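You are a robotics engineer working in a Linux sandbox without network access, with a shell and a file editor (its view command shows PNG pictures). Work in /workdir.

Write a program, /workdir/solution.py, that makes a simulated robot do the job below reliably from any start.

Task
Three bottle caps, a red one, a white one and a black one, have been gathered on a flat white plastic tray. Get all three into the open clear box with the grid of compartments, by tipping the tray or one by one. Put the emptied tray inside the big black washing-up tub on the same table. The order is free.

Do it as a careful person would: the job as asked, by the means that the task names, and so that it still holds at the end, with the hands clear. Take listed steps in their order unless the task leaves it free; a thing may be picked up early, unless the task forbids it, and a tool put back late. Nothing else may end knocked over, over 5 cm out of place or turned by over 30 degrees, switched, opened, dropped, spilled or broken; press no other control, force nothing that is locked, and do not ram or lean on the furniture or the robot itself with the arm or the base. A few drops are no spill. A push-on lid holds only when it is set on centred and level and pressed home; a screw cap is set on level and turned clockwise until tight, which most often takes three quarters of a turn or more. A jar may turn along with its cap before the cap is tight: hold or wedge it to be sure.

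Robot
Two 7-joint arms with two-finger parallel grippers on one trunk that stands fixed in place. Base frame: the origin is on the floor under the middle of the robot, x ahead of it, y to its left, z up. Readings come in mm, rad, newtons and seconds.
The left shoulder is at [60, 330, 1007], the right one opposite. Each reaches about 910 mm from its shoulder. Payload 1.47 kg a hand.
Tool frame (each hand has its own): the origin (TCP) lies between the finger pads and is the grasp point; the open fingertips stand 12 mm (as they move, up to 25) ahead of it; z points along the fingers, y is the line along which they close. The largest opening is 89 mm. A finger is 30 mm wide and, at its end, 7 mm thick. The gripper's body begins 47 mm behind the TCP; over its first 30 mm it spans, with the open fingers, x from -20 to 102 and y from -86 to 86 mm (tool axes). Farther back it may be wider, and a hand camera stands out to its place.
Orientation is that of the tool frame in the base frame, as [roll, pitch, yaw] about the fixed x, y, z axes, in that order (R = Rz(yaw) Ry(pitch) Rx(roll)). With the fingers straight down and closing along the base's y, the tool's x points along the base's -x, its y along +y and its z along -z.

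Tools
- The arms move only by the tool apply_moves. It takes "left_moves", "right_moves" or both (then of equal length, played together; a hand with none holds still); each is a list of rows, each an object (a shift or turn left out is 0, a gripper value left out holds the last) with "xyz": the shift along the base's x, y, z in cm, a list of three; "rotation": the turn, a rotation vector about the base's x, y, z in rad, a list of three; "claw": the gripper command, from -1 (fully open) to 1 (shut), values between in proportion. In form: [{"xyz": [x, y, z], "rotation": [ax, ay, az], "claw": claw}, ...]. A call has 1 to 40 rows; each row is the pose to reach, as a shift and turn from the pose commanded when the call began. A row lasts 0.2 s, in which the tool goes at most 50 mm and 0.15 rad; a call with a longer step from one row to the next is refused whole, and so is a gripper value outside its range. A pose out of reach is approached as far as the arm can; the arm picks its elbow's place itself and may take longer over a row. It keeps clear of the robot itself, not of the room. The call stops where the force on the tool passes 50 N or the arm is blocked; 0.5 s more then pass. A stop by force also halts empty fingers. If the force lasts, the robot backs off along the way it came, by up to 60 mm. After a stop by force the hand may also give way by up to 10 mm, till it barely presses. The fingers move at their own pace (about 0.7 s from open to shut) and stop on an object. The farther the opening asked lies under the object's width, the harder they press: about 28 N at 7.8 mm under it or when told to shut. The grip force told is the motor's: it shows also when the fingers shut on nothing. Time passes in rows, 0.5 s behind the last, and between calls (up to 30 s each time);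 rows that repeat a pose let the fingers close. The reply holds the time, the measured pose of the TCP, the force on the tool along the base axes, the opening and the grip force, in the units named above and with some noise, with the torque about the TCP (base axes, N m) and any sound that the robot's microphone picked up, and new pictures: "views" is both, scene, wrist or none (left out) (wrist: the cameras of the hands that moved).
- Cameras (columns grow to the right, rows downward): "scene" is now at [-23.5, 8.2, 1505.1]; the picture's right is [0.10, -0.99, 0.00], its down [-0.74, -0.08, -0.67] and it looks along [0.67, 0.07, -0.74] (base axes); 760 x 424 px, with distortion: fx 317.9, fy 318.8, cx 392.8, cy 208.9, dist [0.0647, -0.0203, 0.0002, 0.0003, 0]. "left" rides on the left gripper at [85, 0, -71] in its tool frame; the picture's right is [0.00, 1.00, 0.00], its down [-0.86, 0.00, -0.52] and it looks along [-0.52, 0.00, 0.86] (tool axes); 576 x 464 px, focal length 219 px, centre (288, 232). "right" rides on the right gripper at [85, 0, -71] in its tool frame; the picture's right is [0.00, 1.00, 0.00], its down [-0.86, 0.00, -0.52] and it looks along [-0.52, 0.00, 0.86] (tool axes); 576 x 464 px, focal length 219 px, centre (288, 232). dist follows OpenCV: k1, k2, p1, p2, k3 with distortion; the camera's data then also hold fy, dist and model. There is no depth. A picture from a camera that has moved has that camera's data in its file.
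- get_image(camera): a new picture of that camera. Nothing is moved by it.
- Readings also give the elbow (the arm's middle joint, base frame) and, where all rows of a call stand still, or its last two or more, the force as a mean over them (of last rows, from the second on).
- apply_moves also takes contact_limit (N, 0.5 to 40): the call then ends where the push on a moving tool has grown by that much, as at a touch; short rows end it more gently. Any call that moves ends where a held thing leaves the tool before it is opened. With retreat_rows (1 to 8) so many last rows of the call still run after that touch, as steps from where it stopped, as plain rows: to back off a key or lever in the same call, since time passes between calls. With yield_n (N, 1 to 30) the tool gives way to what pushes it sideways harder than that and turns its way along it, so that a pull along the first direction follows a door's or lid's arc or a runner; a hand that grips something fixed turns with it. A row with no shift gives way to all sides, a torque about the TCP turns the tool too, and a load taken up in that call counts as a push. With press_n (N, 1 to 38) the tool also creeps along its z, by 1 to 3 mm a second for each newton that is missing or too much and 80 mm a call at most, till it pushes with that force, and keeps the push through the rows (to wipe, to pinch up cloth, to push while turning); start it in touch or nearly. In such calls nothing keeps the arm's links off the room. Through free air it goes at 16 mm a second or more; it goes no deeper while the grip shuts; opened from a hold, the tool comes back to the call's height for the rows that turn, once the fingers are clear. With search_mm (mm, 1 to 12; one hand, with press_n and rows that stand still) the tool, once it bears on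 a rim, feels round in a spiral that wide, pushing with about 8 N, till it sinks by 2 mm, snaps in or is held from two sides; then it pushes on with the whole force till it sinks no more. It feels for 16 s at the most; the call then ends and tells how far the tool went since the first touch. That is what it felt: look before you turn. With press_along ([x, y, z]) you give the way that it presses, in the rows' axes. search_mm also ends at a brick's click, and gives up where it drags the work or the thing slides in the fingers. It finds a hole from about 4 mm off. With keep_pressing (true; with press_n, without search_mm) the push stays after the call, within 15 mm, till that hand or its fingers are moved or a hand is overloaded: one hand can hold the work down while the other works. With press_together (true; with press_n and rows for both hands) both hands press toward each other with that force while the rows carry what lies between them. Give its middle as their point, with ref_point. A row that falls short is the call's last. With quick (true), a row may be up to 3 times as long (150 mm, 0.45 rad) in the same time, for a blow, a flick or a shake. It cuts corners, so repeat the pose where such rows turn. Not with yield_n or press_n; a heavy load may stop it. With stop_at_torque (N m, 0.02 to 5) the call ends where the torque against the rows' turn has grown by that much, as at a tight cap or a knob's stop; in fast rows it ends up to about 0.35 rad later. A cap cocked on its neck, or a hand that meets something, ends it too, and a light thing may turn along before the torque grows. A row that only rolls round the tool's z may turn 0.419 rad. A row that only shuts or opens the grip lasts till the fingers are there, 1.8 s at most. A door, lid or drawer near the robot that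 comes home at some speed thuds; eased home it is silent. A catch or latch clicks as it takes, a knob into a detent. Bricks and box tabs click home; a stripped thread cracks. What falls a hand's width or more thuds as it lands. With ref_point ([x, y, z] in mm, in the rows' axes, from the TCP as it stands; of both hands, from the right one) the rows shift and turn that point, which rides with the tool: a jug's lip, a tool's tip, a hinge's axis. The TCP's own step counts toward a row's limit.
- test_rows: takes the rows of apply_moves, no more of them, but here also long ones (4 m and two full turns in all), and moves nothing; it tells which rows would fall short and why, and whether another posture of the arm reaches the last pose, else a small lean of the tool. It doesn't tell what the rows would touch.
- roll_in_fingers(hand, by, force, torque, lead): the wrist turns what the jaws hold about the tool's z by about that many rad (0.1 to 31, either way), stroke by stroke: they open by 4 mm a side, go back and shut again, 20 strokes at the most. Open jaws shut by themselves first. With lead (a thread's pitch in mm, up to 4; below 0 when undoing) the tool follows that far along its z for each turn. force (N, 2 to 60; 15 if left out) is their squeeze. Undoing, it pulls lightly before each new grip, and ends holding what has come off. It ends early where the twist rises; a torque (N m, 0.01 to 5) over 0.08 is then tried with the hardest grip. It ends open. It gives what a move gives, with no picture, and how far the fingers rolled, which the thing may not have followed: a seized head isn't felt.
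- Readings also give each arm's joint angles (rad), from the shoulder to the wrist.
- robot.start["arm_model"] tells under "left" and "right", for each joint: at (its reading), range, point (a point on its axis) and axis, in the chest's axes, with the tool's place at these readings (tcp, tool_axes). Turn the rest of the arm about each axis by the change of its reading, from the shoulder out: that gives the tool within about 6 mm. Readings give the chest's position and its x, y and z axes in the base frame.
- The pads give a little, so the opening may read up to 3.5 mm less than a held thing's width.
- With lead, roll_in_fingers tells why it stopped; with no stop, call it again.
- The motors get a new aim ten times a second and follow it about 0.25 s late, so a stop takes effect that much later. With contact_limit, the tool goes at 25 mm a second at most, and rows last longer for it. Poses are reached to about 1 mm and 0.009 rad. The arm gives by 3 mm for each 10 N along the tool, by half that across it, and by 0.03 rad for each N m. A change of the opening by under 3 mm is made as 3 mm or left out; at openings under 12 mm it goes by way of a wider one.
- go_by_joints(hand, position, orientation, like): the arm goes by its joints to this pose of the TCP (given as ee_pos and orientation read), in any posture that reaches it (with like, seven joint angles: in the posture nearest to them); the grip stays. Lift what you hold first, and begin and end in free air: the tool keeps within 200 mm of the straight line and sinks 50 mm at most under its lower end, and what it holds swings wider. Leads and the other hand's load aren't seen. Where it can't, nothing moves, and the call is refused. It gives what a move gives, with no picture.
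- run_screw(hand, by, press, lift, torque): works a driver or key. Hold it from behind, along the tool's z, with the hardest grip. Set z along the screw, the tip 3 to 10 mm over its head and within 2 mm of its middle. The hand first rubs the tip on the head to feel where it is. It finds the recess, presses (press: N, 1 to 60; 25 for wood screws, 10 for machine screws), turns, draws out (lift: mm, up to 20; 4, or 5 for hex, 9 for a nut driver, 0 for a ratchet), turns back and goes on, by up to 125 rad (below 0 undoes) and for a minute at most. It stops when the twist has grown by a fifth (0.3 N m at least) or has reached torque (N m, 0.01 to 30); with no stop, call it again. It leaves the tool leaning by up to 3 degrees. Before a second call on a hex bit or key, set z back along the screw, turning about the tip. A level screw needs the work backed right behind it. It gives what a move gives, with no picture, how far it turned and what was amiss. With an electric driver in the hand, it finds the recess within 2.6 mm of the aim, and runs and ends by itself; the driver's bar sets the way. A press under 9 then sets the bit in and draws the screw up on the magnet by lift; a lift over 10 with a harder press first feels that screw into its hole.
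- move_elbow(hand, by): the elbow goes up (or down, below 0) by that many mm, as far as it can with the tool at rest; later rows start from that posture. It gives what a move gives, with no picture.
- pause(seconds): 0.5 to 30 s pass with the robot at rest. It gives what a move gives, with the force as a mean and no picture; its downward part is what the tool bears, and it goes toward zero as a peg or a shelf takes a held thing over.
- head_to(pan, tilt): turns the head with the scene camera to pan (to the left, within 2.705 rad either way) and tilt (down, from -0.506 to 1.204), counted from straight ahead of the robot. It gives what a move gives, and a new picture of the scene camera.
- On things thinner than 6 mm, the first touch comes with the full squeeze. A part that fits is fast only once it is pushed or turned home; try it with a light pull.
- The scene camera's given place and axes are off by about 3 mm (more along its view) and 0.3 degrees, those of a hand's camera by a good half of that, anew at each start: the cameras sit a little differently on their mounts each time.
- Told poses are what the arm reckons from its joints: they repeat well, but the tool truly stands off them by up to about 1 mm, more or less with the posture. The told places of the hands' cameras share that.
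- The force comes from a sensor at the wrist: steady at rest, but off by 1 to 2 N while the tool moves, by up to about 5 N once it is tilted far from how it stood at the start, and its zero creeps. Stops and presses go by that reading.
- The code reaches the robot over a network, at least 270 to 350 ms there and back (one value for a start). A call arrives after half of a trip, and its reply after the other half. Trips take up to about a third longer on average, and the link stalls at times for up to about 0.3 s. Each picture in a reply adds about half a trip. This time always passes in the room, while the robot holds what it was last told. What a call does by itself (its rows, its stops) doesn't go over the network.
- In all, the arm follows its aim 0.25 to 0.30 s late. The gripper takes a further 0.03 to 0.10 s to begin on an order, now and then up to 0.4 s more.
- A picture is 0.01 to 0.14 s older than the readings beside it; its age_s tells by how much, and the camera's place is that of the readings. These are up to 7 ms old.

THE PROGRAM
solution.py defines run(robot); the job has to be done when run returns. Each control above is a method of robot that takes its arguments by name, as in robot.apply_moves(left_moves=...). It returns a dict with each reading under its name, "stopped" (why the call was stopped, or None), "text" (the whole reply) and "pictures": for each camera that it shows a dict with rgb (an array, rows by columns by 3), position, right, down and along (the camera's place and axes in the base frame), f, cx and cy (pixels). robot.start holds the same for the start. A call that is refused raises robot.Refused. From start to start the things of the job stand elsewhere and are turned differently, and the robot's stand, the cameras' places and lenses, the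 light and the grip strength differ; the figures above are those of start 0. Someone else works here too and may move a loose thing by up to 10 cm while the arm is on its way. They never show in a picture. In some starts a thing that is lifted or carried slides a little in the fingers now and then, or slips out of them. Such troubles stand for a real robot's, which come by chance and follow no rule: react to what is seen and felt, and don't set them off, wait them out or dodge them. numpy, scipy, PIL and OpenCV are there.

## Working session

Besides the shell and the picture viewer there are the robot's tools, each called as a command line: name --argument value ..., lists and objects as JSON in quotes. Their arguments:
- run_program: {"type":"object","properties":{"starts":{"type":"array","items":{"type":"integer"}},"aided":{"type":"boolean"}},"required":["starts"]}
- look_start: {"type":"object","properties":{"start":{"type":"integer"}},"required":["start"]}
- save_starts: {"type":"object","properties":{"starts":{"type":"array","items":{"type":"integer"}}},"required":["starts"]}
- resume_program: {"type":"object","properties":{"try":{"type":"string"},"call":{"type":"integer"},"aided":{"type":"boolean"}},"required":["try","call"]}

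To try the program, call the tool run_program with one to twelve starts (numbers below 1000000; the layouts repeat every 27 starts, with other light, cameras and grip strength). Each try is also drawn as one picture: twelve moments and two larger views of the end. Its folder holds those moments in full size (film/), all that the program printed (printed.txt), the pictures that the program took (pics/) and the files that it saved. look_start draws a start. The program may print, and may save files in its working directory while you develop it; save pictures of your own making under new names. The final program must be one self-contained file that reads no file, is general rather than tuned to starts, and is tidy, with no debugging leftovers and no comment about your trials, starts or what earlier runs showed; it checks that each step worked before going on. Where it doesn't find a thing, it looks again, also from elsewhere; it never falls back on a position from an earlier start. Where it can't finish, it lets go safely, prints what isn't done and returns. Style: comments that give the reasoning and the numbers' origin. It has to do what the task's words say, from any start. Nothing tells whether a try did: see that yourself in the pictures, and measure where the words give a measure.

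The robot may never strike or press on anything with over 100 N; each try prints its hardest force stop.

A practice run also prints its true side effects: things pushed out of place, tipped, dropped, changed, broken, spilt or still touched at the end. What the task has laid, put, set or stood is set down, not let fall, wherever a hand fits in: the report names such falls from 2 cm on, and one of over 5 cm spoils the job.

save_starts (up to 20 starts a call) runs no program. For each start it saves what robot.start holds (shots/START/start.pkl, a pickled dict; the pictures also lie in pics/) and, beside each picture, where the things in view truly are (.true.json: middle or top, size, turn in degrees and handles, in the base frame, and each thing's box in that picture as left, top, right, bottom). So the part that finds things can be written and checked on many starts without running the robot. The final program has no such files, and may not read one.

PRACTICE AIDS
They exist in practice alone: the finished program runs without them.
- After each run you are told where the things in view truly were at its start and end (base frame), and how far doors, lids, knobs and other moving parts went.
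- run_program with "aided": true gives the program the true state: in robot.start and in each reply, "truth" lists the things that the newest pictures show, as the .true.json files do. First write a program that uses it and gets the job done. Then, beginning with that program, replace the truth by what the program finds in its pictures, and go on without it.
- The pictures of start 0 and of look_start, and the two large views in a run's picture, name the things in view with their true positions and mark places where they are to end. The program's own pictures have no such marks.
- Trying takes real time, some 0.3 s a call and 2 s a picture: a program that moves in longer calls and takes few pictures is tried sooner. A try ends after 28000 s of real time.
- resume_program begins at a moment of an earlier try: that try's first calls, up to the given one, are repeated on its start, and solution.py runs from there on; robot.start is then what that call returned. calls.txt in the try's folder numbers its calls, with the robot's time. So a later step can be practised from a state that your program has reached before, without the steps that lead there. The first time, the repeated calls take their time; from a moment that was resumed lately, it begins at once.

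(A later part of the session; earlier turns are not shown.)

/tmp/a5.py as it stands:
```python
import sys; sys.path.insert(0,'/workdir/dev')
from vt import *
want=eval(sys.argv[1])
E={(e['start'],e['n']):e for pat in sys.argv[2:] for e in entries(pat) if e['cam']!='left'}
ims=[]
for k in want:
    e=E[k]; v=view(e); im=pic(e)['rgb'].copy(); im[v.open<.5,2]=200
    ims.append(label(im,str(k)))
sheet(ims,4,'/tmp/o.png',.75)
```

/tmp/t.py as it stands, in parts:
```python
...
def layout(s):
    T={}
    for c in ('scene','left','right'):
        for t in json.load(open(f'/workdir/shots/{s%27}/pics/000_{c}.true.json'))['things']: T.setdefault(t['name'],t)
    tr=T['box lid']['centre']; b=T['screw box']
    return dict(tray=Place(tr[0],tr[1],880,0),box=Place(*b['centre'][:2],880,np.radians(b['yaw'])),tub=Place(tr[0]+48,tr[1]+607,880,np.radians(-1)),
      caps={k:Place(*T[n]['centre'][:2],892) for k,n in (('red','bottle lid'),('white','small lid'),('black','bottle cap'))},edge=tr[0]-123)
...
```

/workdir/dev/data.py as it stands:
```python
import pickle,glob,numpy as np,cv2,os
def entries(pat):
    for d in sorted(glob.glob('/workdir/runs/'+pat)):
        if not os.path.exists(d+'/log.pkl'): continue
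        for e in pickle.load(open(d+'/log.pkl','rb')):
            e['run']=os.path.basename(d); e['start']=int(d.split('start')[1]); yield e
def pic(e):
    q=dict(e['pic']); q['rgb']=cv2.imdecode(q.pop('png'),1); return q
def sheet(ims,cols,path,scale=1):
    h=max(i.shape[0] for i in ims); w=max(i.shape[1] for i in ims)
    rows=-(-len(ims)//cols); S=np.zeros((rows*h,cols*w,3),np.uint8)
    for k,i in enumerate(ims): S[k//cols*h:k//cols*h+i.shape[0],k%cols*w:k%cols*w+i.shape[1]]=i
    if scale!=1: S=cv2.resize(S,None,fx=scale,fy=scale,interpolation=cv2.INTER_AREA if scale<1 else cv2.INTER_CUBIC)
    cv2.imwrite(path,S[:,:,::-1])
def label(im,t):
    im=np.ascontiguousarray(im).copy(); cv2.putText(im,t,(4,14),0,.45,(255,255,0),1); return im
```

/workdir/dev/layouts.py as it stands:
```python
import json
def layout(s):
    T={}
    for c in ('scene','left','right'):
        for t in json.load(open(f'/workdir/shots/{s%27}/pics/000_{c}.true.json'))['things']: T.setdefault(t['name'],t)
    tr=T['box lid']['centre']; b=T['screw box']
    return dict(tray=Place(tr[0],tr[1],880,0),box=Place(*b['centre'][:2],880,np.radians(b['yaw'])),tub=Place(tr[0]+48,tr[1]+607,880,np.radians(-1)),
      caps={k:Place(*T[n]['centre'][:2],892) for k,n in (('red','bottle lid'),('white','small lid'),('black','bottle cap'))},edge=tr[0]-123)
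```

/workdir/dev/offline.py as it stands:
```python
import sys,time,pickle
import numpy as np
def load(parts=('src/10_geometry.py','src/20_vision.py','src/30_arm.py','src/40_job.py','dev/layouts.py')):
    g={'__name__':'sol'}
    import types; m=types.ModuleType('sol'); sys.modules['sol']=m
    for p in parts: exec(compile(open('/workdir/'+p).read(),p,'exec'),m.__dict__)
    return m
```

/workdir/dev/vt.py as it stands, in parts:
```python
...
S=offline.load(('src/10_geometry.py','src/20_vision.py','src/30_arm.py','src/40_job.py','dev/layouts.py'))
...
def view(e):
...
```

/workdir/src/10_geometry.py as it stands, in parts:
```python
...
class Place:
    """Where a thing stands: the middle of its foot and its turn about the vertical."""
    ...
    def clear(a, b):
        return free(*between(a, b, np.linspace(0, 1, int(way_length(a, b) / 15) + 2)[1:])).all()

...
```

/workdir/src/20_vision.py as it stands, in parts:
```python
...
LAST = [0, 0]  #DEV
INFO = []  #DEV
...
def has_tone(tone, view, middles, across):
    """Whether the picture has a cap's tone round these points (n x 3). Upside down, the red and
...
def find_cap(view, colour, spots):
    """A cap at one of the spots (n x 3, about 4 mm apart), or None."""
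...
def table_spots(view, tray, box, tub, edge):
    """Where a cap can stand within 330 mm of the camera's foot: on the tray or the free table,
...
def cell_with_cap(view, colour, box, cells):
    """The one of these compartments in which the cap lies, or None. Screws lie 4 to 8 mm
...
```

run_program --starts '[108,109,110,111,113,114,115,116,117,118,119,120]'

```text
start 108: the program ran to its end; ended at 255 s after 121 calls; force stops 0; side effects: none; picture: runs/018_start108/film.png
truly, at the start (base frame, mm): bottle lid middle [547.0, -302.0, 902.0], turned 88.0 degrees; screw box middle [740.0, -40.0, 899.0], turned 6.0 degrees; small lid middle [659.0, -204.0, 900.0], turned 162.0 degrees; bottle cap middle [650.0, -270.0, 902.0], turned -90.0 degrees; box lid middle [610.0, -270.0, 886.0], turned -90.0 degrees; screw box latch middle [731.0, 51.0, 1085.0], turned to 62.0 degrees (shut 0.0, open 100.0); screw box lid middle [731.0, 50.0, 991.0], turned to 96.0 degrees (shut 0.0, open 100.0)
truly, at the end (base frame, mm): bottle lid middle [750.0, -72.0, 898.0], turned 85.0 degrees; screw box middle [740.0, -41.0, 899.0], turned 6.0 degrees; small lid middle [670.0, -77.0, 893.0], turned 131.0 degrees; bottle cap middle [669.0, -7.0, 894.0], turned -136.0 degrees; box lid middle [656.0, 370.0, 890.0], turned 2.0 degrees; wash tub top [657.0, 338.0, 884.0], turned -91.0 degrees
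truly, parts that move: screw box latch turns from 0 (shut) to 100 (open) degrees: 62 at the start, 62 to 62 on the way, 62 at the end; screw box lid turns from 0 (shut) to 100 (open) degrees: 96 at the start, 96 to 96.1 on the way, 96.1 at the end; left stove knob turns from 0 (shut) to 160 (open) degrees: 0 at the start, 0 to 0 on the way, 0 at the end; igniter button slides from 0 (shut) to 5 (open) mm: -0 at the start, -0 to -0 on the way, -0 at the end; left wind shield turns from 0 (shut) to 100 (open) degrees: 92 at the start, 92 to 92 on the way, 92 at the end; right stove knob turns from 0 (shut) to 160 (open) degrees: 0 at the start, 0 to 0 on the way, 0 at the end
the white cap has been moved
Done: the caps are in the box, the tray is in the tub.
cpu 34

start 109: the program ran to its end; ended at 229 s after 108 calls; force stops 0; side effects: none; picture: runs/018_start109/film.png
truly, at the start (base frame, mm): bottle lid middle [556.0, -192.0, 902.0], turned -88.0 degrees; screw box middle [620.0, 44.0, 899.0], turned 51.0 degrees; small lid middle [540.0, -283.0, 900.0], turned 91.0 degrees; bottle cap middle [650.0, -220.0, 902.0], turned -90.0 degrees; box lid middle [610.0, -220.0, 886.0], turned -90.0 degrees; screw box latch middle [549.0, 102.0, 1085.0], turned to 62.0 degrees (shut 0.0, open 100.0); screw box lid middle [550.0, 101.0, 991.0], turned to 96.0 degrees (shut 0.0, open 100.0)
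truly, at the end (base frame, mm): bottle lid middle [647.0, 21.0, 895.0], turned -53.0 degrees; screw box middle [620.0, 43.0, 899.0], turned 51.0 degrees; small lid middle [601.0, -28.0, 894.0], turned 138.0 degrees; bottle cap middle [690.0, 82.0, 899.0], turned -36.0 degrees; box lid middle [660.0, 423.0, 890.0], turned -2.0 degrees; wash tub top [664.0, 394.0, 884.0], turned -91.0 degrees
truly, parts that move: screw box latch turns from 0 (shut) to 100 (open) degrees: 62 at the start, 62 to 62 on the way, 62 at the end; screw box lid turns from 0 (shut) to 100 (open) degrees: 96 at the start, 96 to 96.1 on the way, 96.1 at the end; left stove knob turns from 0 (shut) to 160 (open) degrees: 0 at the start, 0 to 0 on the way, 0 at the end; igniter button slides from 0 (shut) to 5 (open) mm: -0 at the start, -0 to -0 on the way, -0 at the end; right stove knob turns from 0 (shut) to 160 (open) degrees: 0 at the start, 0 to 0 on the way, 0 at the end
Done: the caps are in the box, the tray is in the tub.
cpu 28

start 110: the program ran to its end; ended at 234 s after 108 calls; force stops 0; side effects: none; picture: runs/018_start110/film.png
truly, at the start (base frame, mm): bottle lid middle [543.0, -222.0, 902.0], turned -81.0 degrees; screw box middle [655.0, -4.0, 899.0], turned -89.0 degrees; small lid middle [593.0, -345.0, 900.0], turned 88.0 degrees; bottle cap middle [650.0, -270.0, 902.0], turned -90.0 degrees; box lid middle [610.0, -270.0, 886.0], turned -90.0 degrees; screw box latch middle [747.0, -2.0, 1085.0], turned to 62.0 degrees (shut 0.0, open 100.0); screw box lid middle [745.0, -2.0, 991.0], turned to 96.0 degrees (shut 0.0, open 100.0); washing-up tub middle [658.0, 337.0, 947.0], turned -91.0 degrees
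truly, at the end (base frame, mm): bottle lid middle [622.0, -87.0, 896.0], turned -8.0 degrees; screw box middle [653.0, -5.0, 899.0], turned -89.0 degrees; small lid middle [617.0, -8.0, 892.0], turned -172.0 degrees; bottle cap middle [630.0, 51.0, 897.0], turned -72.0 degrees; box lid middle [654.0, 367.0, 890.0], turned 0.0 degrees; wash tub top [658.0, 337.0, 884.0], turned -91.0 degrees
truly, parts that move: screw box latch turns from 0 (shut) to 100 (open) degrees: 62 at the start, 62 to 62 on the way, 62 at the end; screw box lid turns from 0 (shut) to 100 (open) degrees: 96 at the start, 96 to 96.1 on the way, 96.1 at the end; left stove knob turns from 0 (shut) to 160 (open) degrees: 0 at the start, 0 to 0 on the way, 0 at the end; igniter button slides from 0 (shut) to 5 (open) mm: -0 at the start, -0 to -0 on the way, -0 at the end; right stove knob turns from 0 (shut) to 160 (open) degrees: 0 at the start, 0 to 0 on the way, 0 at the end
Done: the caps are in the box, the tray is in the tub.
cpu 28

start 111: the program ran to its end; ended at 231 s after 104 calls; force stops 0; side effects: none; picture: runs/018_start111/film.png
truly, at the start (base frame, mm): bottle lid middle [583.0, -207.0, 902.0], turned 57.0 degrees; screw box middle [699.0, 6.0, 899.0], turned -90.0 degrees; small lid middle [559.0, -304.0, 900.0], turned -43.0 degrees; bottle cap middle [650.0, -270.0, 902.0], turned -90.0 degrees; box lid middle [610.0, -270.0, 886.0], turned -90.0 degrees; wash tub top [658.0, 337.0, 884.0], turned -91.0 degrees; screw box latch middle [791.0, 7.0, 1085.0], turned to 62.0 degrees (shut 0.0, open 100.0); wood screw middle [687.0, -59.0, 887.0], turned 27.0 degrees; screw box lid middle [789.0, 7.0, 991.0], turned to 96.0 degrees (shut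 0.0, open 100.0); washing-up tub middle [658.0, 337.0, 947.0], turned -91.0 degrees
truly, at the end (base frame, mm): bottle lid middle [666.0, -12.0, 899.0], turned 122.0 degrees; screw box middle [697.0, 2.0, 899.0], turned -88.0 degrees; small lid middle [678.0, -78.0, 895.0], turned 40.0 degrees; bottle cap middle [663.0, 66.0, 896.0], turned -63.0 degrees; box lid middle [654.0, 367.0, 890.0], turned -1.0 degrees; wash tub top [658.0, 338.0, 884.0], turned -91.0 degrees
truly, parts that move: screw box latch turns from 0 (shut) to 100 (open) degrees: 62 at the start, 61.9 to 62 on the way, 61.9 at the end; screw box lid turns from 0 (shut) to 100 (open) degrees: 96 at the start, 96 to 99.5 on the way, 99.5 at the end; left stove knob turns from 0 (shut) to 160 (open) degrees: 0 at the start, 0 to 0 on the way, 0 at the end; igniter button slides from 0 (shut) to 5 (open) mm: -0 at the start, -0 to -0 on the way, -0 at the end; right stove knob turns from 0 (shut) to 160 (open) degrees: 0 at the start, 0 to 0 on the way, 0 at the end
Done: the caps are in the box, the tray is in the tub.
cpu 28

start 113: the program ran to its end; ended at 277 s after 117 calls; force stops 0; side effects: none; picture: runs/018_start113/film.png
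truly, at the start (base frame, mm): bottle lid middle [588.0, -200.0, 902.0], turned -9.0 degrees; screw box middle [542.0, 19.0, 899.0], turned 26.0 degrees; small lid middle [539.0, -330.0, 900.0], turned 147.0 degrees; bottle cap middle [600.0, -270.0, 902.0], turned -90.0 degrees; box lid middle [560.0, -270.0, 886.0], turned -90.0 degrees; wash tub top [608.0, 337.0, 884.0], turned -91.0 degrees; screw box latch middle [501.0, 101.0, 1085.0], turned to 62.0 degrees (shut 0.0, open 100.0); screw box lid middle [502.0, 100.0, 991.0], turned to 96.0 degrees (shut 0.0, open 100.0); wood screw middle [487.0, -40.0, 887.0], turned 96.0 degrees; wood screw middle [500.0, -49.0, 887.0], turned 137.0 degrees; wood screw middle [499.0, -65.0, 887.0], turned 93.0 degrees
truly, at the end (base frame, mm): bottle lid middle [560.0, -11.0, 898.0], turned -32.0 degrees; screw box middle [543.0, 17.0, 899.0], turned 26.0 degrees; small lid middle [626.0, 29.0, 895.0], turned 160.0 degrees; box lid middle [607.0, 370.0, 890.0], turned -3.0 degrees; wash tub top [612.0, 342.0, 884.0], turned -91.0 degrees; small jar middle [599.0, 613.0, 936.0], turned -80.0 degrees; jar spatula middle [573.0, 587.0, 898.0], turned -66.0 degrees
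truly, parts that move: screw box latch turns from 0 (shut) to 100 (open) degrees: 62 at the start, 62 to 62 on the way, 62 at the end; screw box lid turns from 0 (shut) to 100 (open) degrees: 96 at the start, 96 to 96.1 on the way, 96.1 at the end; left stove knob turns from 0 (shut) to 160 (open) degrees: 0 at the start, 0 to 0 on the way, 0 at the end; igniter button slides from 0 (shut) to 5 (open) mm: -0 at the start, -0 to -0 on the way, -0 at the end; right stove knob turns from 0 (shut) to 160 (open) degrees: 0 at the start, 0 to 0 on the way, 0 at the end
something is under the fingers
Done: the caps are in the box, the tray is in the tub.
cpu 60

start 114: the program ran to its end; ended at 287 s after 120 calls; force stops 0; side effects: none; picture: runs/018_start114/film.png
truly, at the start (base frame, mm): bottle lid middle [599.0, -267.0, 902.0], turned 53.0 degrees; screw box middle [665.0, -10.0, 899.0], turned -1.0 degrees; small lid middle [613.0, -340.0, 900.0], turned -99.0 degrees; bottle cap middle [700.0, -320.0, 902.0], turned -90.0 degrees; box lid middle [660.0, -320.0, 886.0], turned -90.0 degrees; wash tub top [708.0, 287.0, 884.0], turned -91.0 degrees; screw box latch middle [667.0, 81.0, 1085.0], turned to 62.0 degrees (shut 0.0, open 100.0); screw box lid middle [667.0, 80.0, 991.0], turned to 96.0 degrees (shut 0.0, open 100.0)
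truly, at the end (base frame, mm): bottle lid middle [593.0, -44.0, 896.0], turned 45.0 degrees; screw box middle [665.0, -11.0, 899.0], turned -1.0 degrees; small lid middle [665.0, -45.0, 892.0], turned -82.0 degrees; bottle cap middle [726.0, -46.0, 896.0], turned -39.0 degrees; box lid middle [705.0, 321.0, 890.0], turned 2.0 degrees; wash tub top [706.0, 289.0, 884.0], turned -91.0 degrees
truly, parts that move: screw box latch turns from 0 (shut) to 100 (open) degrees: 62 at the start, 62 to 62 on the way, 62 at the end; screw box lid turns from 0 (shut) to 100 (open) degrees: 96 at the start, 96 to 96.1 on the way, 96.1 at the end; left stove knob turns from 0 (shut) to 160 (open) degrees: 0 at the start, 0 to 0 on the way, 0 at the end; right stove knob turns from 0 (shut) to 160 (open) degrees: 0 at the start, 0 to 0 on the way, 0 at the end
missed the red cap
Done: the caps are in the box, the tray is in the tub.
cpu 65

start 115: the program ran to its end; ended at 246 s after 118 calls; force stops 0; side effects: none; picture: runs/018_start115/film.png
truly, at the start (base frame, mm): bottle lid middle [728.0, -214.0, 902.0], turned 2.0 degrees; screw box middle [787.0, -13.0, 899.0], turned -149.0 degrees; small lid middle [740.0, -336.0, 900.0], turned -169.0 degrees; bottle cap middle [700.0, -270.0, 902.0], turned -90.0 degrees; box lid middle [660.0, -270.0, 886.0], turned -90.0 degrees
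truly, at the end (base frame, mm): bottle lid middle [763.0, 12.0, 898.0], turned 0.0 degrees; screw box middle [787.0, -13.0, 899.0], turned -149.0 degrees; small lid middle [707.0, -20.0, 893.0], turned -134.0 degrees; bottle cap middle [748.0, -89.0, 894.0], turned -166.0 degrees; box lid middle [705.0, 368.0, 890.0], turned 0.0 degrees; wash tub top [708.0, 338.0, 884.0], turned -91.0 degrees
truly, parts that move: screw box latch turns from 0 (shut) to 100 (open) degrees: 62 at the start, 62 to 62 on the way, 62 at the end; screw box lid turns from 0 (shut) to 100 (open) degrees: 96 at the start, 96 to 96 on the way, 96 at the end; left stove knob turns from 0 (shut) to 160 (open) degrees: 0 at the start, 0 to 0 on the way, 0 at the end; igniter button slides from 0 (shut) to 5 (open) mm: -0 at the start, -0 to -0 on the way, -0 at the end; right stove knob turns from 0 (shut) to 160 (open) degrees: 0 at the start, 0 to 0 on the way, 0 at the end
Done: the caps are in the box, the tray is in the tub.
cpu 30

start 116: the program ran to its end; ended at 221 s after 106 calls; force stops 0; side effects: none; picture: runs/018_start116/film.png
truly, at the start (base frame, mm): bottle lid middle [537.0, -268.0, 902.0], turned -179.0 degrees; screw box middle [684.0, -90.0, 899.0], turned -6.0 degrees; small lid middle [662.0, -374.0, 900.0], turned 173.0 degrees; bottle cap middle [650.0, -320.0, 902.0], turned -90.0 degrees; box lid middle [610.0, -320.0, 886.0], turned -90.0 degrees; screw box lid middle [694.0, 0.0, 991.0], turned to 96.0 degrees (shut 0.0, open 100.0)
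truly, at the end (base frame, mm): bottle lid middle [606.0, -112.0, 894.0], turned 147.0 degrees; screw box middle [684.0, -91.0, 899.0], turned -6.0 degrees; small lid middle [678.0, -126.0, 894.0], turned -145.0 degrees; bottle cap middle [748.0, -127.0, 898.0], turned -102.0 degrees; box lid middle [656.0, 319.0, 890.0], turned 2.0 degrees; wash tub top [658.0, 288.0, 884.0], turned -91.0 degrees
truly, parts that move: screw box lid turns from 0 (shut) to 100 (open) degrees: 96 at the start, 96 to 96.1 on the way, 96.1 at the end; screw box latch turns from 0 (shut) to 100 (open) degrees: 62 at the start, 62 to 62 on the way, 62 at the end; left stove knob turns from 0 (shut) to 160 (open) degrees: 0 at the start, 0 to 0 on the way, 0 at the end; igniter button slides from 0 (shut) to 5 (open) mm: -0 at the start, -0 to -0 on the way, -0 at the end; right stove knob turns from 0 (shut) to 160 (open) degrees: 0 at the start, 0 to 0 on the way, 0 at the end; left wind shield turns from 0 (shut) to 100 (open) degrees: 92 at the start, 92 to 92 on the way, 92 at the end
Done: the caps are in the box, the tray is in the tub.
cpu 28

start 117: the program ran to its end; ended at 308 s after 158 calls; force stops 0; side effects: none; picture: runs/018_start117/film.png
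truly, at the start (base frame, mm): bottle lid middle [527.0, -202.0, 902.0], turned 170.0 degrees; screw box middle [601.0, -27.0, 899.0], turned 35.0 degrees; small lid middle [625.0, -203.0, 900.0], turned -53.0 degrees; bottle cap middle [600.0, -270.0, 902.0], turned -90.0 degrees; box lid middle [560.0, -270.0, 886.0], turned -90.0 degrees; wash tub top [608.0, 337.0, 884.0], turned -91.0 degrees; screw box latch middle [548.0, 48.0, 1085.0], turned to 62.0 degrees (shut 0.0, open 100.0); screw box lid middle [549.0, 47.0, 991.0], turned to 96.0 degrees (shut 0.0, open 100.0); washing-up tub middle [608.0, 337.0, 947.0], turned -91.0 degrees
truly, at the end (base frame, mm): bottle lid middle [625.0, -53.0, 896.0], turned -169.0 degrees; screw box middle [602.0, -28.0, 899.0], turned 35.0 degrees; small lid middle [678.0, -18.0, 892.0], turned -26.0 degrees; bottle cap middle [567.0, -90.0, 896.0], turned -61.0 degrees; box lid middle [606.0, 368.0, 890.0], turned 1.0 degrees; wash tub top [609.0, 338.0, 884.0], turned -91.0 degrees; small jar middle [599.0, 613.0, 936.0], turned -80.0 degrees; jar spatula middle [573.0, 587.0, 898.0], turned -66.0 degrees
truly, parts that move: screw box latch turns from 0 (shut) to 100 (open) degrees: 62 at the start, 62 to 62 on the way, 62 at the end; screw box lid turns from 0 (shut) to 100 (open) degrees: 96 at the start, 96 to 96.1 on the way, 96.1 at the end; left stove knob turns from 0 (shut) to 160 (open) degrees: 0 at the start, 0 to 0 on the way, 0 at the end; igniter button slides from 0 (shut) to 5 (open) mm: -0 at the start, -0 to -0 on the way, -0 at the end; right stove knob turns from 0 (shut) to 160 (open) degrees: 0 at the start, 0 to 0 on the way, 0 at the end
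the white cap has been moved
the white cap has been moved
the white cap has been moved
the white cap has been moved
Done: the caps are in the box, the tray is in the tub.
cpu 49

start 118: the program ran to its end; ended at 225 s after 104 calls; force stops 0; side effects: none; picture: runs/018_start118/film.png
truly, at the start (base frame, mm): bottle lid middle [744.0, -309.0, 902.0], turned 106.0 degrees; screw box middle [754.0, -130.0, 899.0], turned -59.0 degrees; small lid middle [587.0, -374.0, 900.0], turned 52.0 degrees; bottle cap middle [700.0, -370.0, 902.0], turned -90.0 degrees; box lid middle [660.0, -370.0, 886.0], turned -90.0 degrees; wash tub top [708.0, 237.0, 884.0], turned -91.0 degrees
truly, at the end (base frame, mm): bottle lid middle [725.0, -152.0, 896.0], turned 46.0 degrees; screw box middle [753.0, -131.0, 899.0], turned -58.0 degrees; small lid middle [688.0, -88.0, 892.0], turned 7.0 degrees; bottle cap middle [766.0, -207.0, 899.0], turned -48.0 degrees; box lid middle [709.0, 273.0, 890.0], turned 0.0 degrees; wash tub top [713.0, 242.0, 884.0], turned -91.0 degrees
truly, parts that move: screw box latch turns from 0 (shut) to 100 (open) degrees: 62 at the start, 62 to 62 on the way, 62 at the end; screw box lid turns from 0 (shut) to 100 (open) degrees: 96 at the start, 96 to 96.1 on the way, 96.1 at the end; left stove knob turns from 0 (shut) to 160 (open) degrees: 0 at the start, 0 to 0 on the way, 0 at the end; right stove knob turns from 0 (shut) to 160 (open) degrees: 0 at the start, 0 to 0 on the way, 0 at the end; left wind shield turns from 0 (shut) to 100 (open) degrees: 92 at the start, 92 to 92 on the way, 92 at the end
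Done: the caps are in the box, the tray is in the tub.
cpu 26

start 119: the program ran to its end; ended at 258 s after 121 calls; force stops 0; side effects: none; picture: runs/018_start119/film.png
truly, at the start (base frame, mm): bottle lid middle [508.0, -363.0, 902.0], turned 55.0 degrees; screw box middle [674.0, -194.0, 899.0], turned 98.0 degrees; small lid middle [569.0, -481.0, 900.0], turned 22.0 degrees; bottle cap middle [600.0, -420.0, 902.0], turned -90.0 degrees; box lid middle [560.0, -420.0, 886.0], turned -90.0 degrees; wash tub top [608.0, 187.0, 884.0], turned -91.0 degrees; screw box latch middle [583.0, -206.0, 1085.0], turned to 62.0 degrees (shut 0.0, open 100.0); screw box lid middle [585.0, -206.0, 991.0], turned to 96.0 degrees (shut 0.0, open 100.0); washing-up tub middle [608.0, 187.0, 947.0], turned -91.0 degrees
truly, at the end (base frame, mm): bottle lid middle [712.0, -191.0, 897.0], turned 87.0 degrees; screw box middle [675.0, -196.0, 899.0], turned 97.0 degrees; small lid middle [716.0, -263.0, 892.0], turned 13.0 degrees; bottle cap middle [692.0, -119.0, 897.0], turned -69.0 degrees; box lid middle [610.0, 227.0, 890.0], turned 0.0 degrees; wash tub top [613.0, 197.0, 884.0], turned -92.0 degrees; jar lid middle [505.0, 606.0, 928.0], turned -90.0 degrees; glass jar middle [555.0, 534.0, 928.0], turned -77.0 degrees; short jar middle [539.0, 606.0, 927.0], turned -90.0 degrees; drinking glass middle [534.0, 668.0, 938.0], turned -95.0 degrees; small jar middle [599.0, 463.0, 936.0], turned -80.0 degrees; screw box latch middle [584.0, -208.0, 1085.0], turned to 62.0 degrees (shut 0.0, open 100.0); jar spatula middle [573.0, 437.0, 898.0], turned -66.0 degrees
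truly, parts that move: screw box latch turns from 0 (shut) to 100 (open) degrees: 62 at the start, 62 to 62 on the way, 62 at the end; screw box lid turns from 0 (shut) to 100 (open) degrees: 96 at the start, 96 to 96 on the way, 96 at the end; left stove knob turns from 0 (shut) to 160 (open) degrees: 0 at the start, 0 to 0 on the way, 0 at the end; igniter button slides from 0 (shut) to 5 (open) mm: -0 at the start, -0 to -0 on the way, -0 at the end; right stove knob turns from 0 (shut) to 160 (open) degrees: 0 at the start, 0 to 0 on the way, 0 at the end; left wind shield turns from 0 (shut) to 100 (open) degrees: 92 at the start, 92 to 92 on the way, 92 at the end
Done: the caps are in the box, the tray is in the tub.
cpu 37

start 120: the program ran to its end; ended at 252 s after 120 calls; force stops 0; side effects: none; picture: runs/018_start120/film.png
truly, at the start (base frame, mm): bottle lid middle [638.0, -329.0, 902.0], turned -104.0 degrees; screw box middle [745.0, -121.0, 899.0], turned -123.0 degrees; small lid middle [640.0, -431.0, 900.0], turned 54.0 degrees; bottle cap middle [750.0, -370.0, 902.0], turned -90.0 degrees; box lid middle [710.0, -370.0, 886.0], turned -90.0 degrees
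truly, at the end (base frame, mm): bottle lid middle [711.0, -105.0, 899.0], turned -40.0 degrees; screw box middle [744.0, -120.0, 899.0], turned -123.0 degrees; small lid middle [674.0, -147.0, 895.0], turned 117.0 degrees; bottle cap middle [749.0, -47.0, 898.0], turned -61.0 degrees; box lid middle [756.0, 269.0, 890.0], turned 0.0 degrees; wash tub top [759.0, 239.0, 884.0], turned -91.0 degrees
truly, parts that move: screw box latch turns from 0 (shut) to 100 (open) degrees: 62 at the start, 62 to 62 on the way, 62 at the end; screw box lid turns from 0 (shut) to 100 (open) degrees: 96 at the start, 96 to 96.1 on the way, 96.1 at the end; left stove knob turns from 0 (shut) to 160 (open) degrees: 0 at the start, 0 to 0 on the way, 0 at the end; right stove knob turns from 0 (shut) to 160 (open) degrees: 0 at the start, 0 to 0 on the way, 0 at the end
the black cap is not seen in its compartment
Done: the caps are in the box, the tray is in the tub.
cpu 33
```

```bash
cd /workdir; f(){ awk -v a=$2 -v b=$3 '$1>=a && $1<=b' runs/018_start$1/log.txt | cut -c1-175; }; echo 113; f 113 9 24; echo 117; f 117 9 24; echo 114; grep -n "take_cap" runs/018_start114/log.txt | sed -n '9,20p' | cut -c1-175; grep "picture" runs/018_start120/log.txt | cut -c1-50 | tail -16
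```

```text
113
9 fingers<travel<take_cap 31.1 r [474.5, -267.9, 1057.0] [-0.0, -0.4, 0.2, 2.3, 0.0, 1.0, 0.1] 67.9 0.0 [-0.7, 0.4, 0.3]  
11 move<travel<take_cap 33.4 r [540.4, -330.0, 978.3] [-0.1, 0.0, 0.1, 2.0, 0.0, 1.1, -0.0] 67.9 0.1 [-0.3, 0.3, 0.3]  
12 picture right take_cap<move_cap<move_caps
13 move<take_cap<move_cap 35.8 r [540.8, -327.3, 950.9] [-0.1, 0.1, 0.1, 2.0, -0.0, 1.1, 0.0] 67.9 0.1 [-0.6, 0.0, 0.2]  
14 feel<feel_table<take_cap 39.8 r [540.8, -327.3, 927.1] [-0.1, 0.1, 0.1, 2.1, -0.0, 1.0, 0.0] 67.9 0.1 [-0.6, 0.2, 1.2] stopped in row 15 (right hand): the force on the tool
15 back_off<move_cap<move_caps 41.4 r [540.6, -327.3, 957.3] [-0.1, 0.0, 0.1, 2.0, -0.0, 1.1, 0.0] 67.9 0.1 [-0.5, 0.4, -0.1]  
17 move<travel<look_down_at 43.7 r [478.9, -328.3, 1027.1] [-0.1, -0.4, 0.1, 2.4, 0.0, 0.9, -0.0] 67.9 0.1 [-0.3, 0.5, 0.4]  
18 fingers<travel<look_down_at 45.2 r [479.2, -328.2, 1026.9] [-0.1, -0.4, 0.1, 2.4, 0.0, 0.9, -0.0] 88.7 0.0 [-0.2, 0.6, 0.2]  
19 picture right look_down_at<search_cap<move_cap
20 fingers<travel<take_cap 51.2 r [479.2, -328.2, 1026.9] [-0.1, -0.4, 0.1, 2.4, 0.0, 0.9, -0.0] 67.9 0.2 [-0.2, 0.5, 0.1]  
22 move<travel<take_cap 53.4 r [548.9, -272.8, 979.1] [-0.0, 0.1, 0.1, 1.9, -0.0, 1.1, -0.0] 67.9 0.0 [-0.6, 0.4, 0.3]  
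23 picture right take_cap<move_cap<move_caps
24 move<take_cap<move_cap 55.7 r [548.0, -272.7, 949.7] [-0.0, 0.1, 0.1, 2.0, -0.0, 1.1, 0.0] 67.9 0.1 [-0.3, 0.4, 0.3]  
117
9 fingers<travel<take_cap 30.3 r [470.5, -271.9, 1057.1] [-0.0, -0.5, 0.1, 2.3, 0.0, 1.0, 0.1] 68.0 0.0 [-0.1, -0.1, -0.1]  
11 move<travel<take_cap 32.9 r [622.8, -201.8, 978.1] [0.1, 0.4, 0.2, 1.5, -0.1, 1.2, 0.0] 68.0 0.1 [-0.2, 0.3, 0.1]  
12 picture right take_cap<move_cap<move_caps
13 move<take_cap<move_cap 35.1 r [621.3, -203.2, 950.4] [0.1, 0.4, 0.2, 1.6, -0.1, 1.2, 0.0] 68.0 0.0 [-0.4, 0.0, -0.2]  
14 feel<feel_table<take_cap 40.7 r [621.0, -203.3, 910.7] [0.1, 0.4, 0.2, 1.7, -0.1, 1.1, 0.0] 68.0 0.5 [-0.7, -0.4, 0.7] stopped in row 24 (right hand): the force on the tool
15 move<take_cap<move_cap 42.1 r [620.7, -203.4, 921.0] [0.1, 0.4, 0.2, 1.7, -0.1, 1.1, 0.0] 68.0 0.0 [-0.3, -0.1, -0.3]  
16 picture right take_cap<move_cap<move_caps
17 back_off<move_cap<move_caps 44.4 r [620.6, -203.1, 951.3] [0.1, 0.4, 0.2, 1.6, -0.1, 1.2, 0.0] 68.0 0.0 [0.1, -0.2, -0.2]  
19 move<travel<look_down_at 46.4 r [561.8, -217.2, 1026.5] [0.0, -0.1, 0.2, 2.1, 0.0, 0.9, -0.0] 68.0 0.1 [0.1, 0.2, -0.3]  
20 fingers<travel<look_down_at 47.8 r [561.7, -216.2, 1027.1] [0.0, -0.1, 0.2, 2.1, 0.0, 0.9, -0.0] 88.8 0.1 [0.2, -0.3, -0.2]  
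21 picture right look_down_at<search_cap<move_cap
22 fingers<travel<take_cap 53.1 r [561.7, -216.2, 1027.1] [0.0, -0.1, 0.2, 2.1, 0.0, 0.9, -0.0] 68.0 0.0 [0.3, -0.3, -0.3]  
24 move<travel<take_cap 55.2 r [621.4, -201.8, 978.4] [0.1, 0.4, 0.2, 1.5, -0.1, 1.2, 0.0] 68.0 0.0 [-0.3, 0.0, -0.7]  
114
16:17 move<take_cap<move_cap 50.5 r [616.3, -340.6, 978.8] [-0.0, 0.3, 0.0, 1.6, -0.0, 1.2, 0.5] 44.7 16.8 [0.1, 0.1, -0.1]  
26:29 move<travel<take_cap 101.3 r [605.8, -267.7, 978.1] [0.0, 0.5, 0.1, 1.4, -0.1, 1.5, 0.0] 49.5 0.1 [0.1, -0.3, 0.2]  
27:30 fingers<travel<take_cap 102.9 r [606.0, -267.3, 978.3] [0.0, 0.5, 0.1, 1.4, -0.1, 1.5, 0.0] 63.6 0.1 [0.0, -0.2, 0.2]  
28:31 picture right take_cap<move_cap<move_caps
29:32 move<take_cap<move_cap 105.2 r [605.9, -267.9, 950.9] [0.0, 0.5, 0.1, 1.4, -0.1, 1.4, 0.0] 63.6 0.1 [0.1, -0.4, 0.6]  
30:33 move<take_cap<move_cap 107.7 r [606.2, -268.4, 921.2] [0.0, 0.5, 0.1, 1.5, -0.1, 1.4, 0.0] 63.6 0.1 [-0.2, -0.1, 0.5]  
31:34 picture right take_cap<move_cap<move_caps
32:35 fingers<take_cap<move_cap 110.2 r [606.3, -268.3, 921.4] [0.0, 0.5, 0.1, 1.5, -0.1, 1.4, 0.0] 35.7 0.1 [-0.2, 0.1, 0.3]  
33:36 fingers<take_cap<move_cap 111.7 r [606.2, -268.4, 921.4] [0.0, 0.5, 0.1, 1.5, -0.1, 1.4, 0.0] 0.0 22.0 [-0.1, 0.1, 0.6]  
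34:37 fingers<take_cap<move_cap 113.7 r [606.2, -268.4, 921.4] [0.0, 0.5, 0.1, 1.5, -0.1, 1.4, 0.0] 63.9 0.1 [-0.2, 0.1, 0.3]  
39:43 fingers<travel<take_cap 124.6 r [545.3, -275.3, 1026.9] [-0.0, -0.2, 0.1, 2.2, 0.0, 0.9, -0.0] 63.9 0.1 [0.2, -0.3, 0.5]  
40:45 move<travel<take_cap 126.9 r [596.9, -368.0, 979.6] [-0.1, 0.2, 0.1, 1.7, -0.0, 1.2, 0.1] 63.9 0.1 [0.2, -0.3, 0.2]  
28 picture right put_cap<move_cap<move_caps
33 picture right take_cap<move_cap<move_caps
36 picture right take_cap<move_cap<move_caps
42 picture right box_has_stayed<put_cap<move_cap
47 picture right put_cap<move_cap<move_caps
53 picture right take_cap<move_cap<move_caps
56 picture right take_cap<move_cap<move_caps
64 picture right box_has_stayed<put_cap<move_cap
69 picture right put_cap<move_cap<move_caps
74 picture right look_down_at<search_cap<move_cap
77 picture right look_down_at<look_at_tray<move_tr
89 picture right look_down_at<look_at_tray<bring_t
95 picture scene head_view<check_tray_at<take_tray
97 picture scene head_view<check_tray_at<take_tray
108 picture scene head_view<lay_tray<move_tray
118 picture left look_down_at<check_tub<move_tray
```

```bash
cd /workdir; python3 /tmp/a5.py '[(113,12),(113,19),(117,12),(117,16),(114,31),(114,34),(120,69),(120,74)]' '018_*11[347]' '018_*120'; python3 - <<'E'
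import sys; sys.path.insert(0,'/workdir/dev')
from data import *
print([ (e['n'],e['why'][0]) for e in entries('018_*113')])
E
```

```text
[(5, 'survey'), (8, 'look_down_at'), (12, 'take_cap'), (19, 'look_down_at'), (23, 'take_cap'), (27, 'take_cap'), (33, 'box_has_stayed'), (39, 'put_cap'), (43, 'take_cap'), (46, 'take_cap'), (52, 'box_has_stayed'), (57, 'put_cap'), (61, 'take_cap'), (64, 'take_cap'), (69, 'box_has_stayed'), (74, 'put_cap'), (78, 'look_down_at'), (90, 'look_down_at'), (96, 'head_view'), (98, 'head_view'), (105, 'head_view'), (115, 'look_down_at')]
```

View /tmp/o.png

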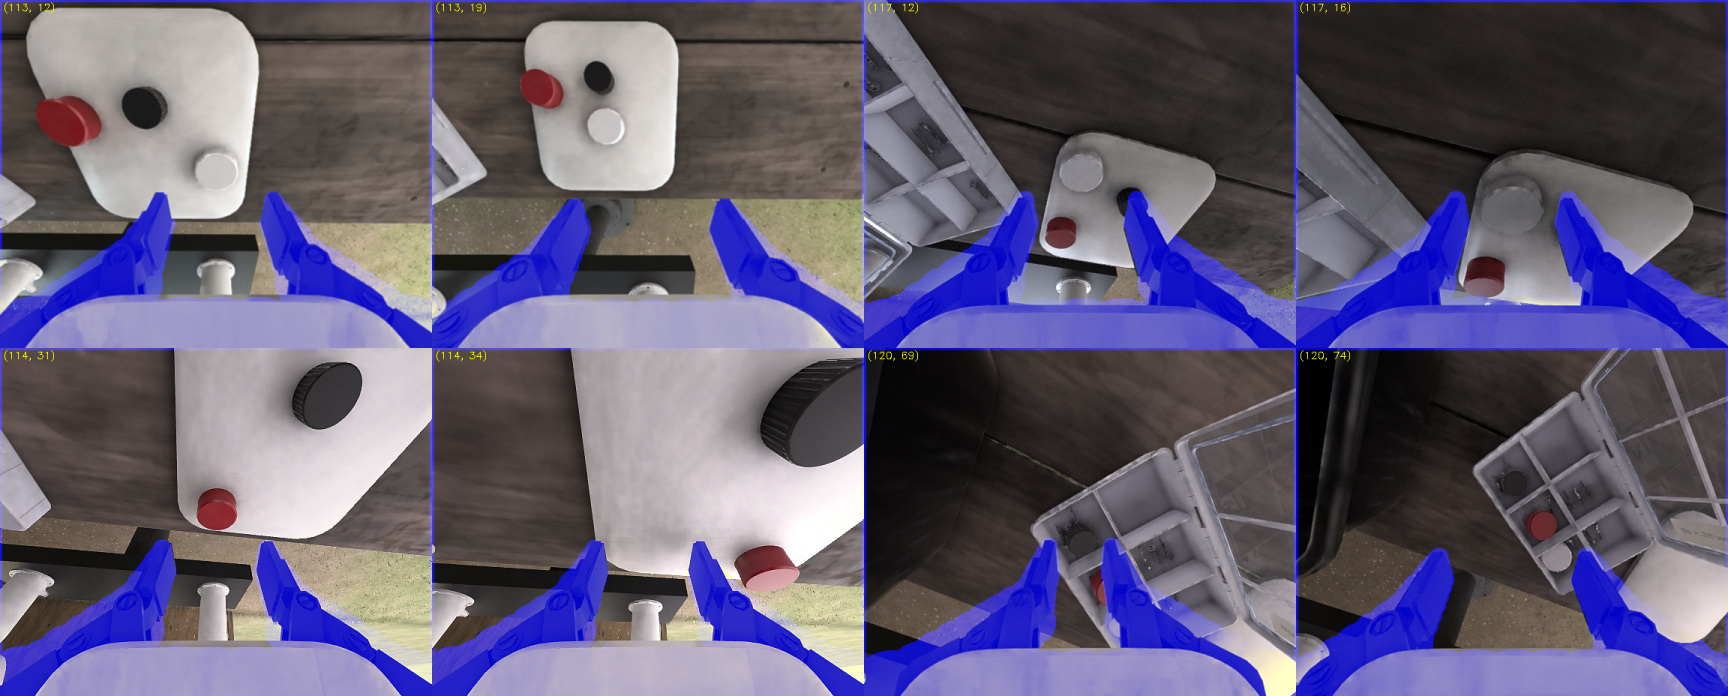

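```bash
cd /workdir; cat > /tmp/a9.py <<'E'
import sys; sys.path.insert(0,'/workdir/dev')
from vt import *
E={(e['start'],e['n']):e for pat in('018_*117','018_*120','018_*114') for e in entries(pat)}
for k in sorted(E):
    if k[0]==117 and E[k]['why'][0]=='take_cap' and k[1]<75:
        L=S.layout(117); v=view(E[k]); S.INFO.clear(); S.LAST[:]=0,0
        a=S.find_cap(v,'white',S.table_spots(v,L['tray'],L['box'],L['tub'],S.Place(L['edge'],0,880))); print(k,a and a.origin,S.LAST[:2],S.INFO)
S.DEBUG=True
L=S.layout(120); v=view(E[120,69]); print(v.white); print(S.cell_with_cap(v,'black',L['box'],list(range(6))),S.LAST)
S.DEBUG=False
S.has_tone('black',v,np.array([[749,-47,902.]]),32); print(S.LAST)
v=view(E[114,34]); S.has_tone('red',v,np.array([[591,-365,907.]]),42); print(S.LAST)
E
python3 /tmp/a9.py
```

```text
(117, 12) [ 621. -203.  892.] [np.float64(0.9912506831446004), 9] []
(117, 16) [ 513.  -202.1  892. ] [np.float64(0.957928200219649), 9] []
(117, 25) [ 622.6 -203.2  892. ] [np.float64(0.9881077596469282), 9] []
(117, 28) [ 510.1 -202.9  892. ] [np.float64(0.9706472707692132), 9] []
(117, 37) [ 623.1 -202.3  892. ] [np.float64(0.9932827181897124), 9] []
(117, 40) [ 513.1 -203.9  892. ] [np.float64(0.9676575932976624), 9] []
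(117, 49) [ 621.5 -202.   892. ] [np.float64(0.9901144547945914), 9] []
(117, 52) [ 621.2 -201.   892. ] [np.float64(0.8446526540058003), 9] []
(117, 57) [ 621.7 -203.4  892. ] [np.float64(0.9969961161982098), 9] []
(117, 60) [ 620.3 -202.3  892. ] [np.float64(0.9949282489794833), 9] []
5.0623436
    [752.  -39.2 887.    0. ] 0.54 1.0 0.143 True
    [761.  -27.7 887.    0. ] 0.58 1.0 0.176 False
    [744.2 -29.7 887.    0. ] 0.51 0.81 0.091 True
    [763.2 -41.2 887.    0. ] 0.31 1.0 -0.093 True
    [765.  -59.2 887.    0. ] 0.38 0.84 -0.02 False
    [751.  -43.9 887.    1.5] 0.75 1.0 0.352 False
    [760.5 -26.9 887.    1.1] 0.61 1.0 0.211 False
    [755.4 -36.8 887.    2.2] 0.53 1.0 0.125 True
    [749.8 -23.2 887.    2.7] 0.46 1.0 0.063 False
    [744.6 -36.  887.    0.7] 0.49 1.0 0.091 True
    [760.5 -43.7 887.    0.8] 0.4 1.0 -0.003 True
    [752.4 -42.  887.    2.5] 0.54 1.0 0.145 False
    [750.5 -39.1 887.    2.3] 0.55 1.0 0.146 False
None [np.float64(0.9949282489794833), 9, np.float32(0.05929923), np.float32(-0.49247265), np.float32(-0.45541668), np.float32(-1.0188789)]
[np.float64(0.9949282489794833), 9, np.float32(0.057468206), np.float32(-0.4217739), np.float32(-0.39910603), np.float32(-0.99195385)]
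[np.float64(0.9949282489794833), 9, np.float32(0.44364983), np.float32(0.27634525), np.float32(0.3018465), np.float32(-0.24265718)]
```

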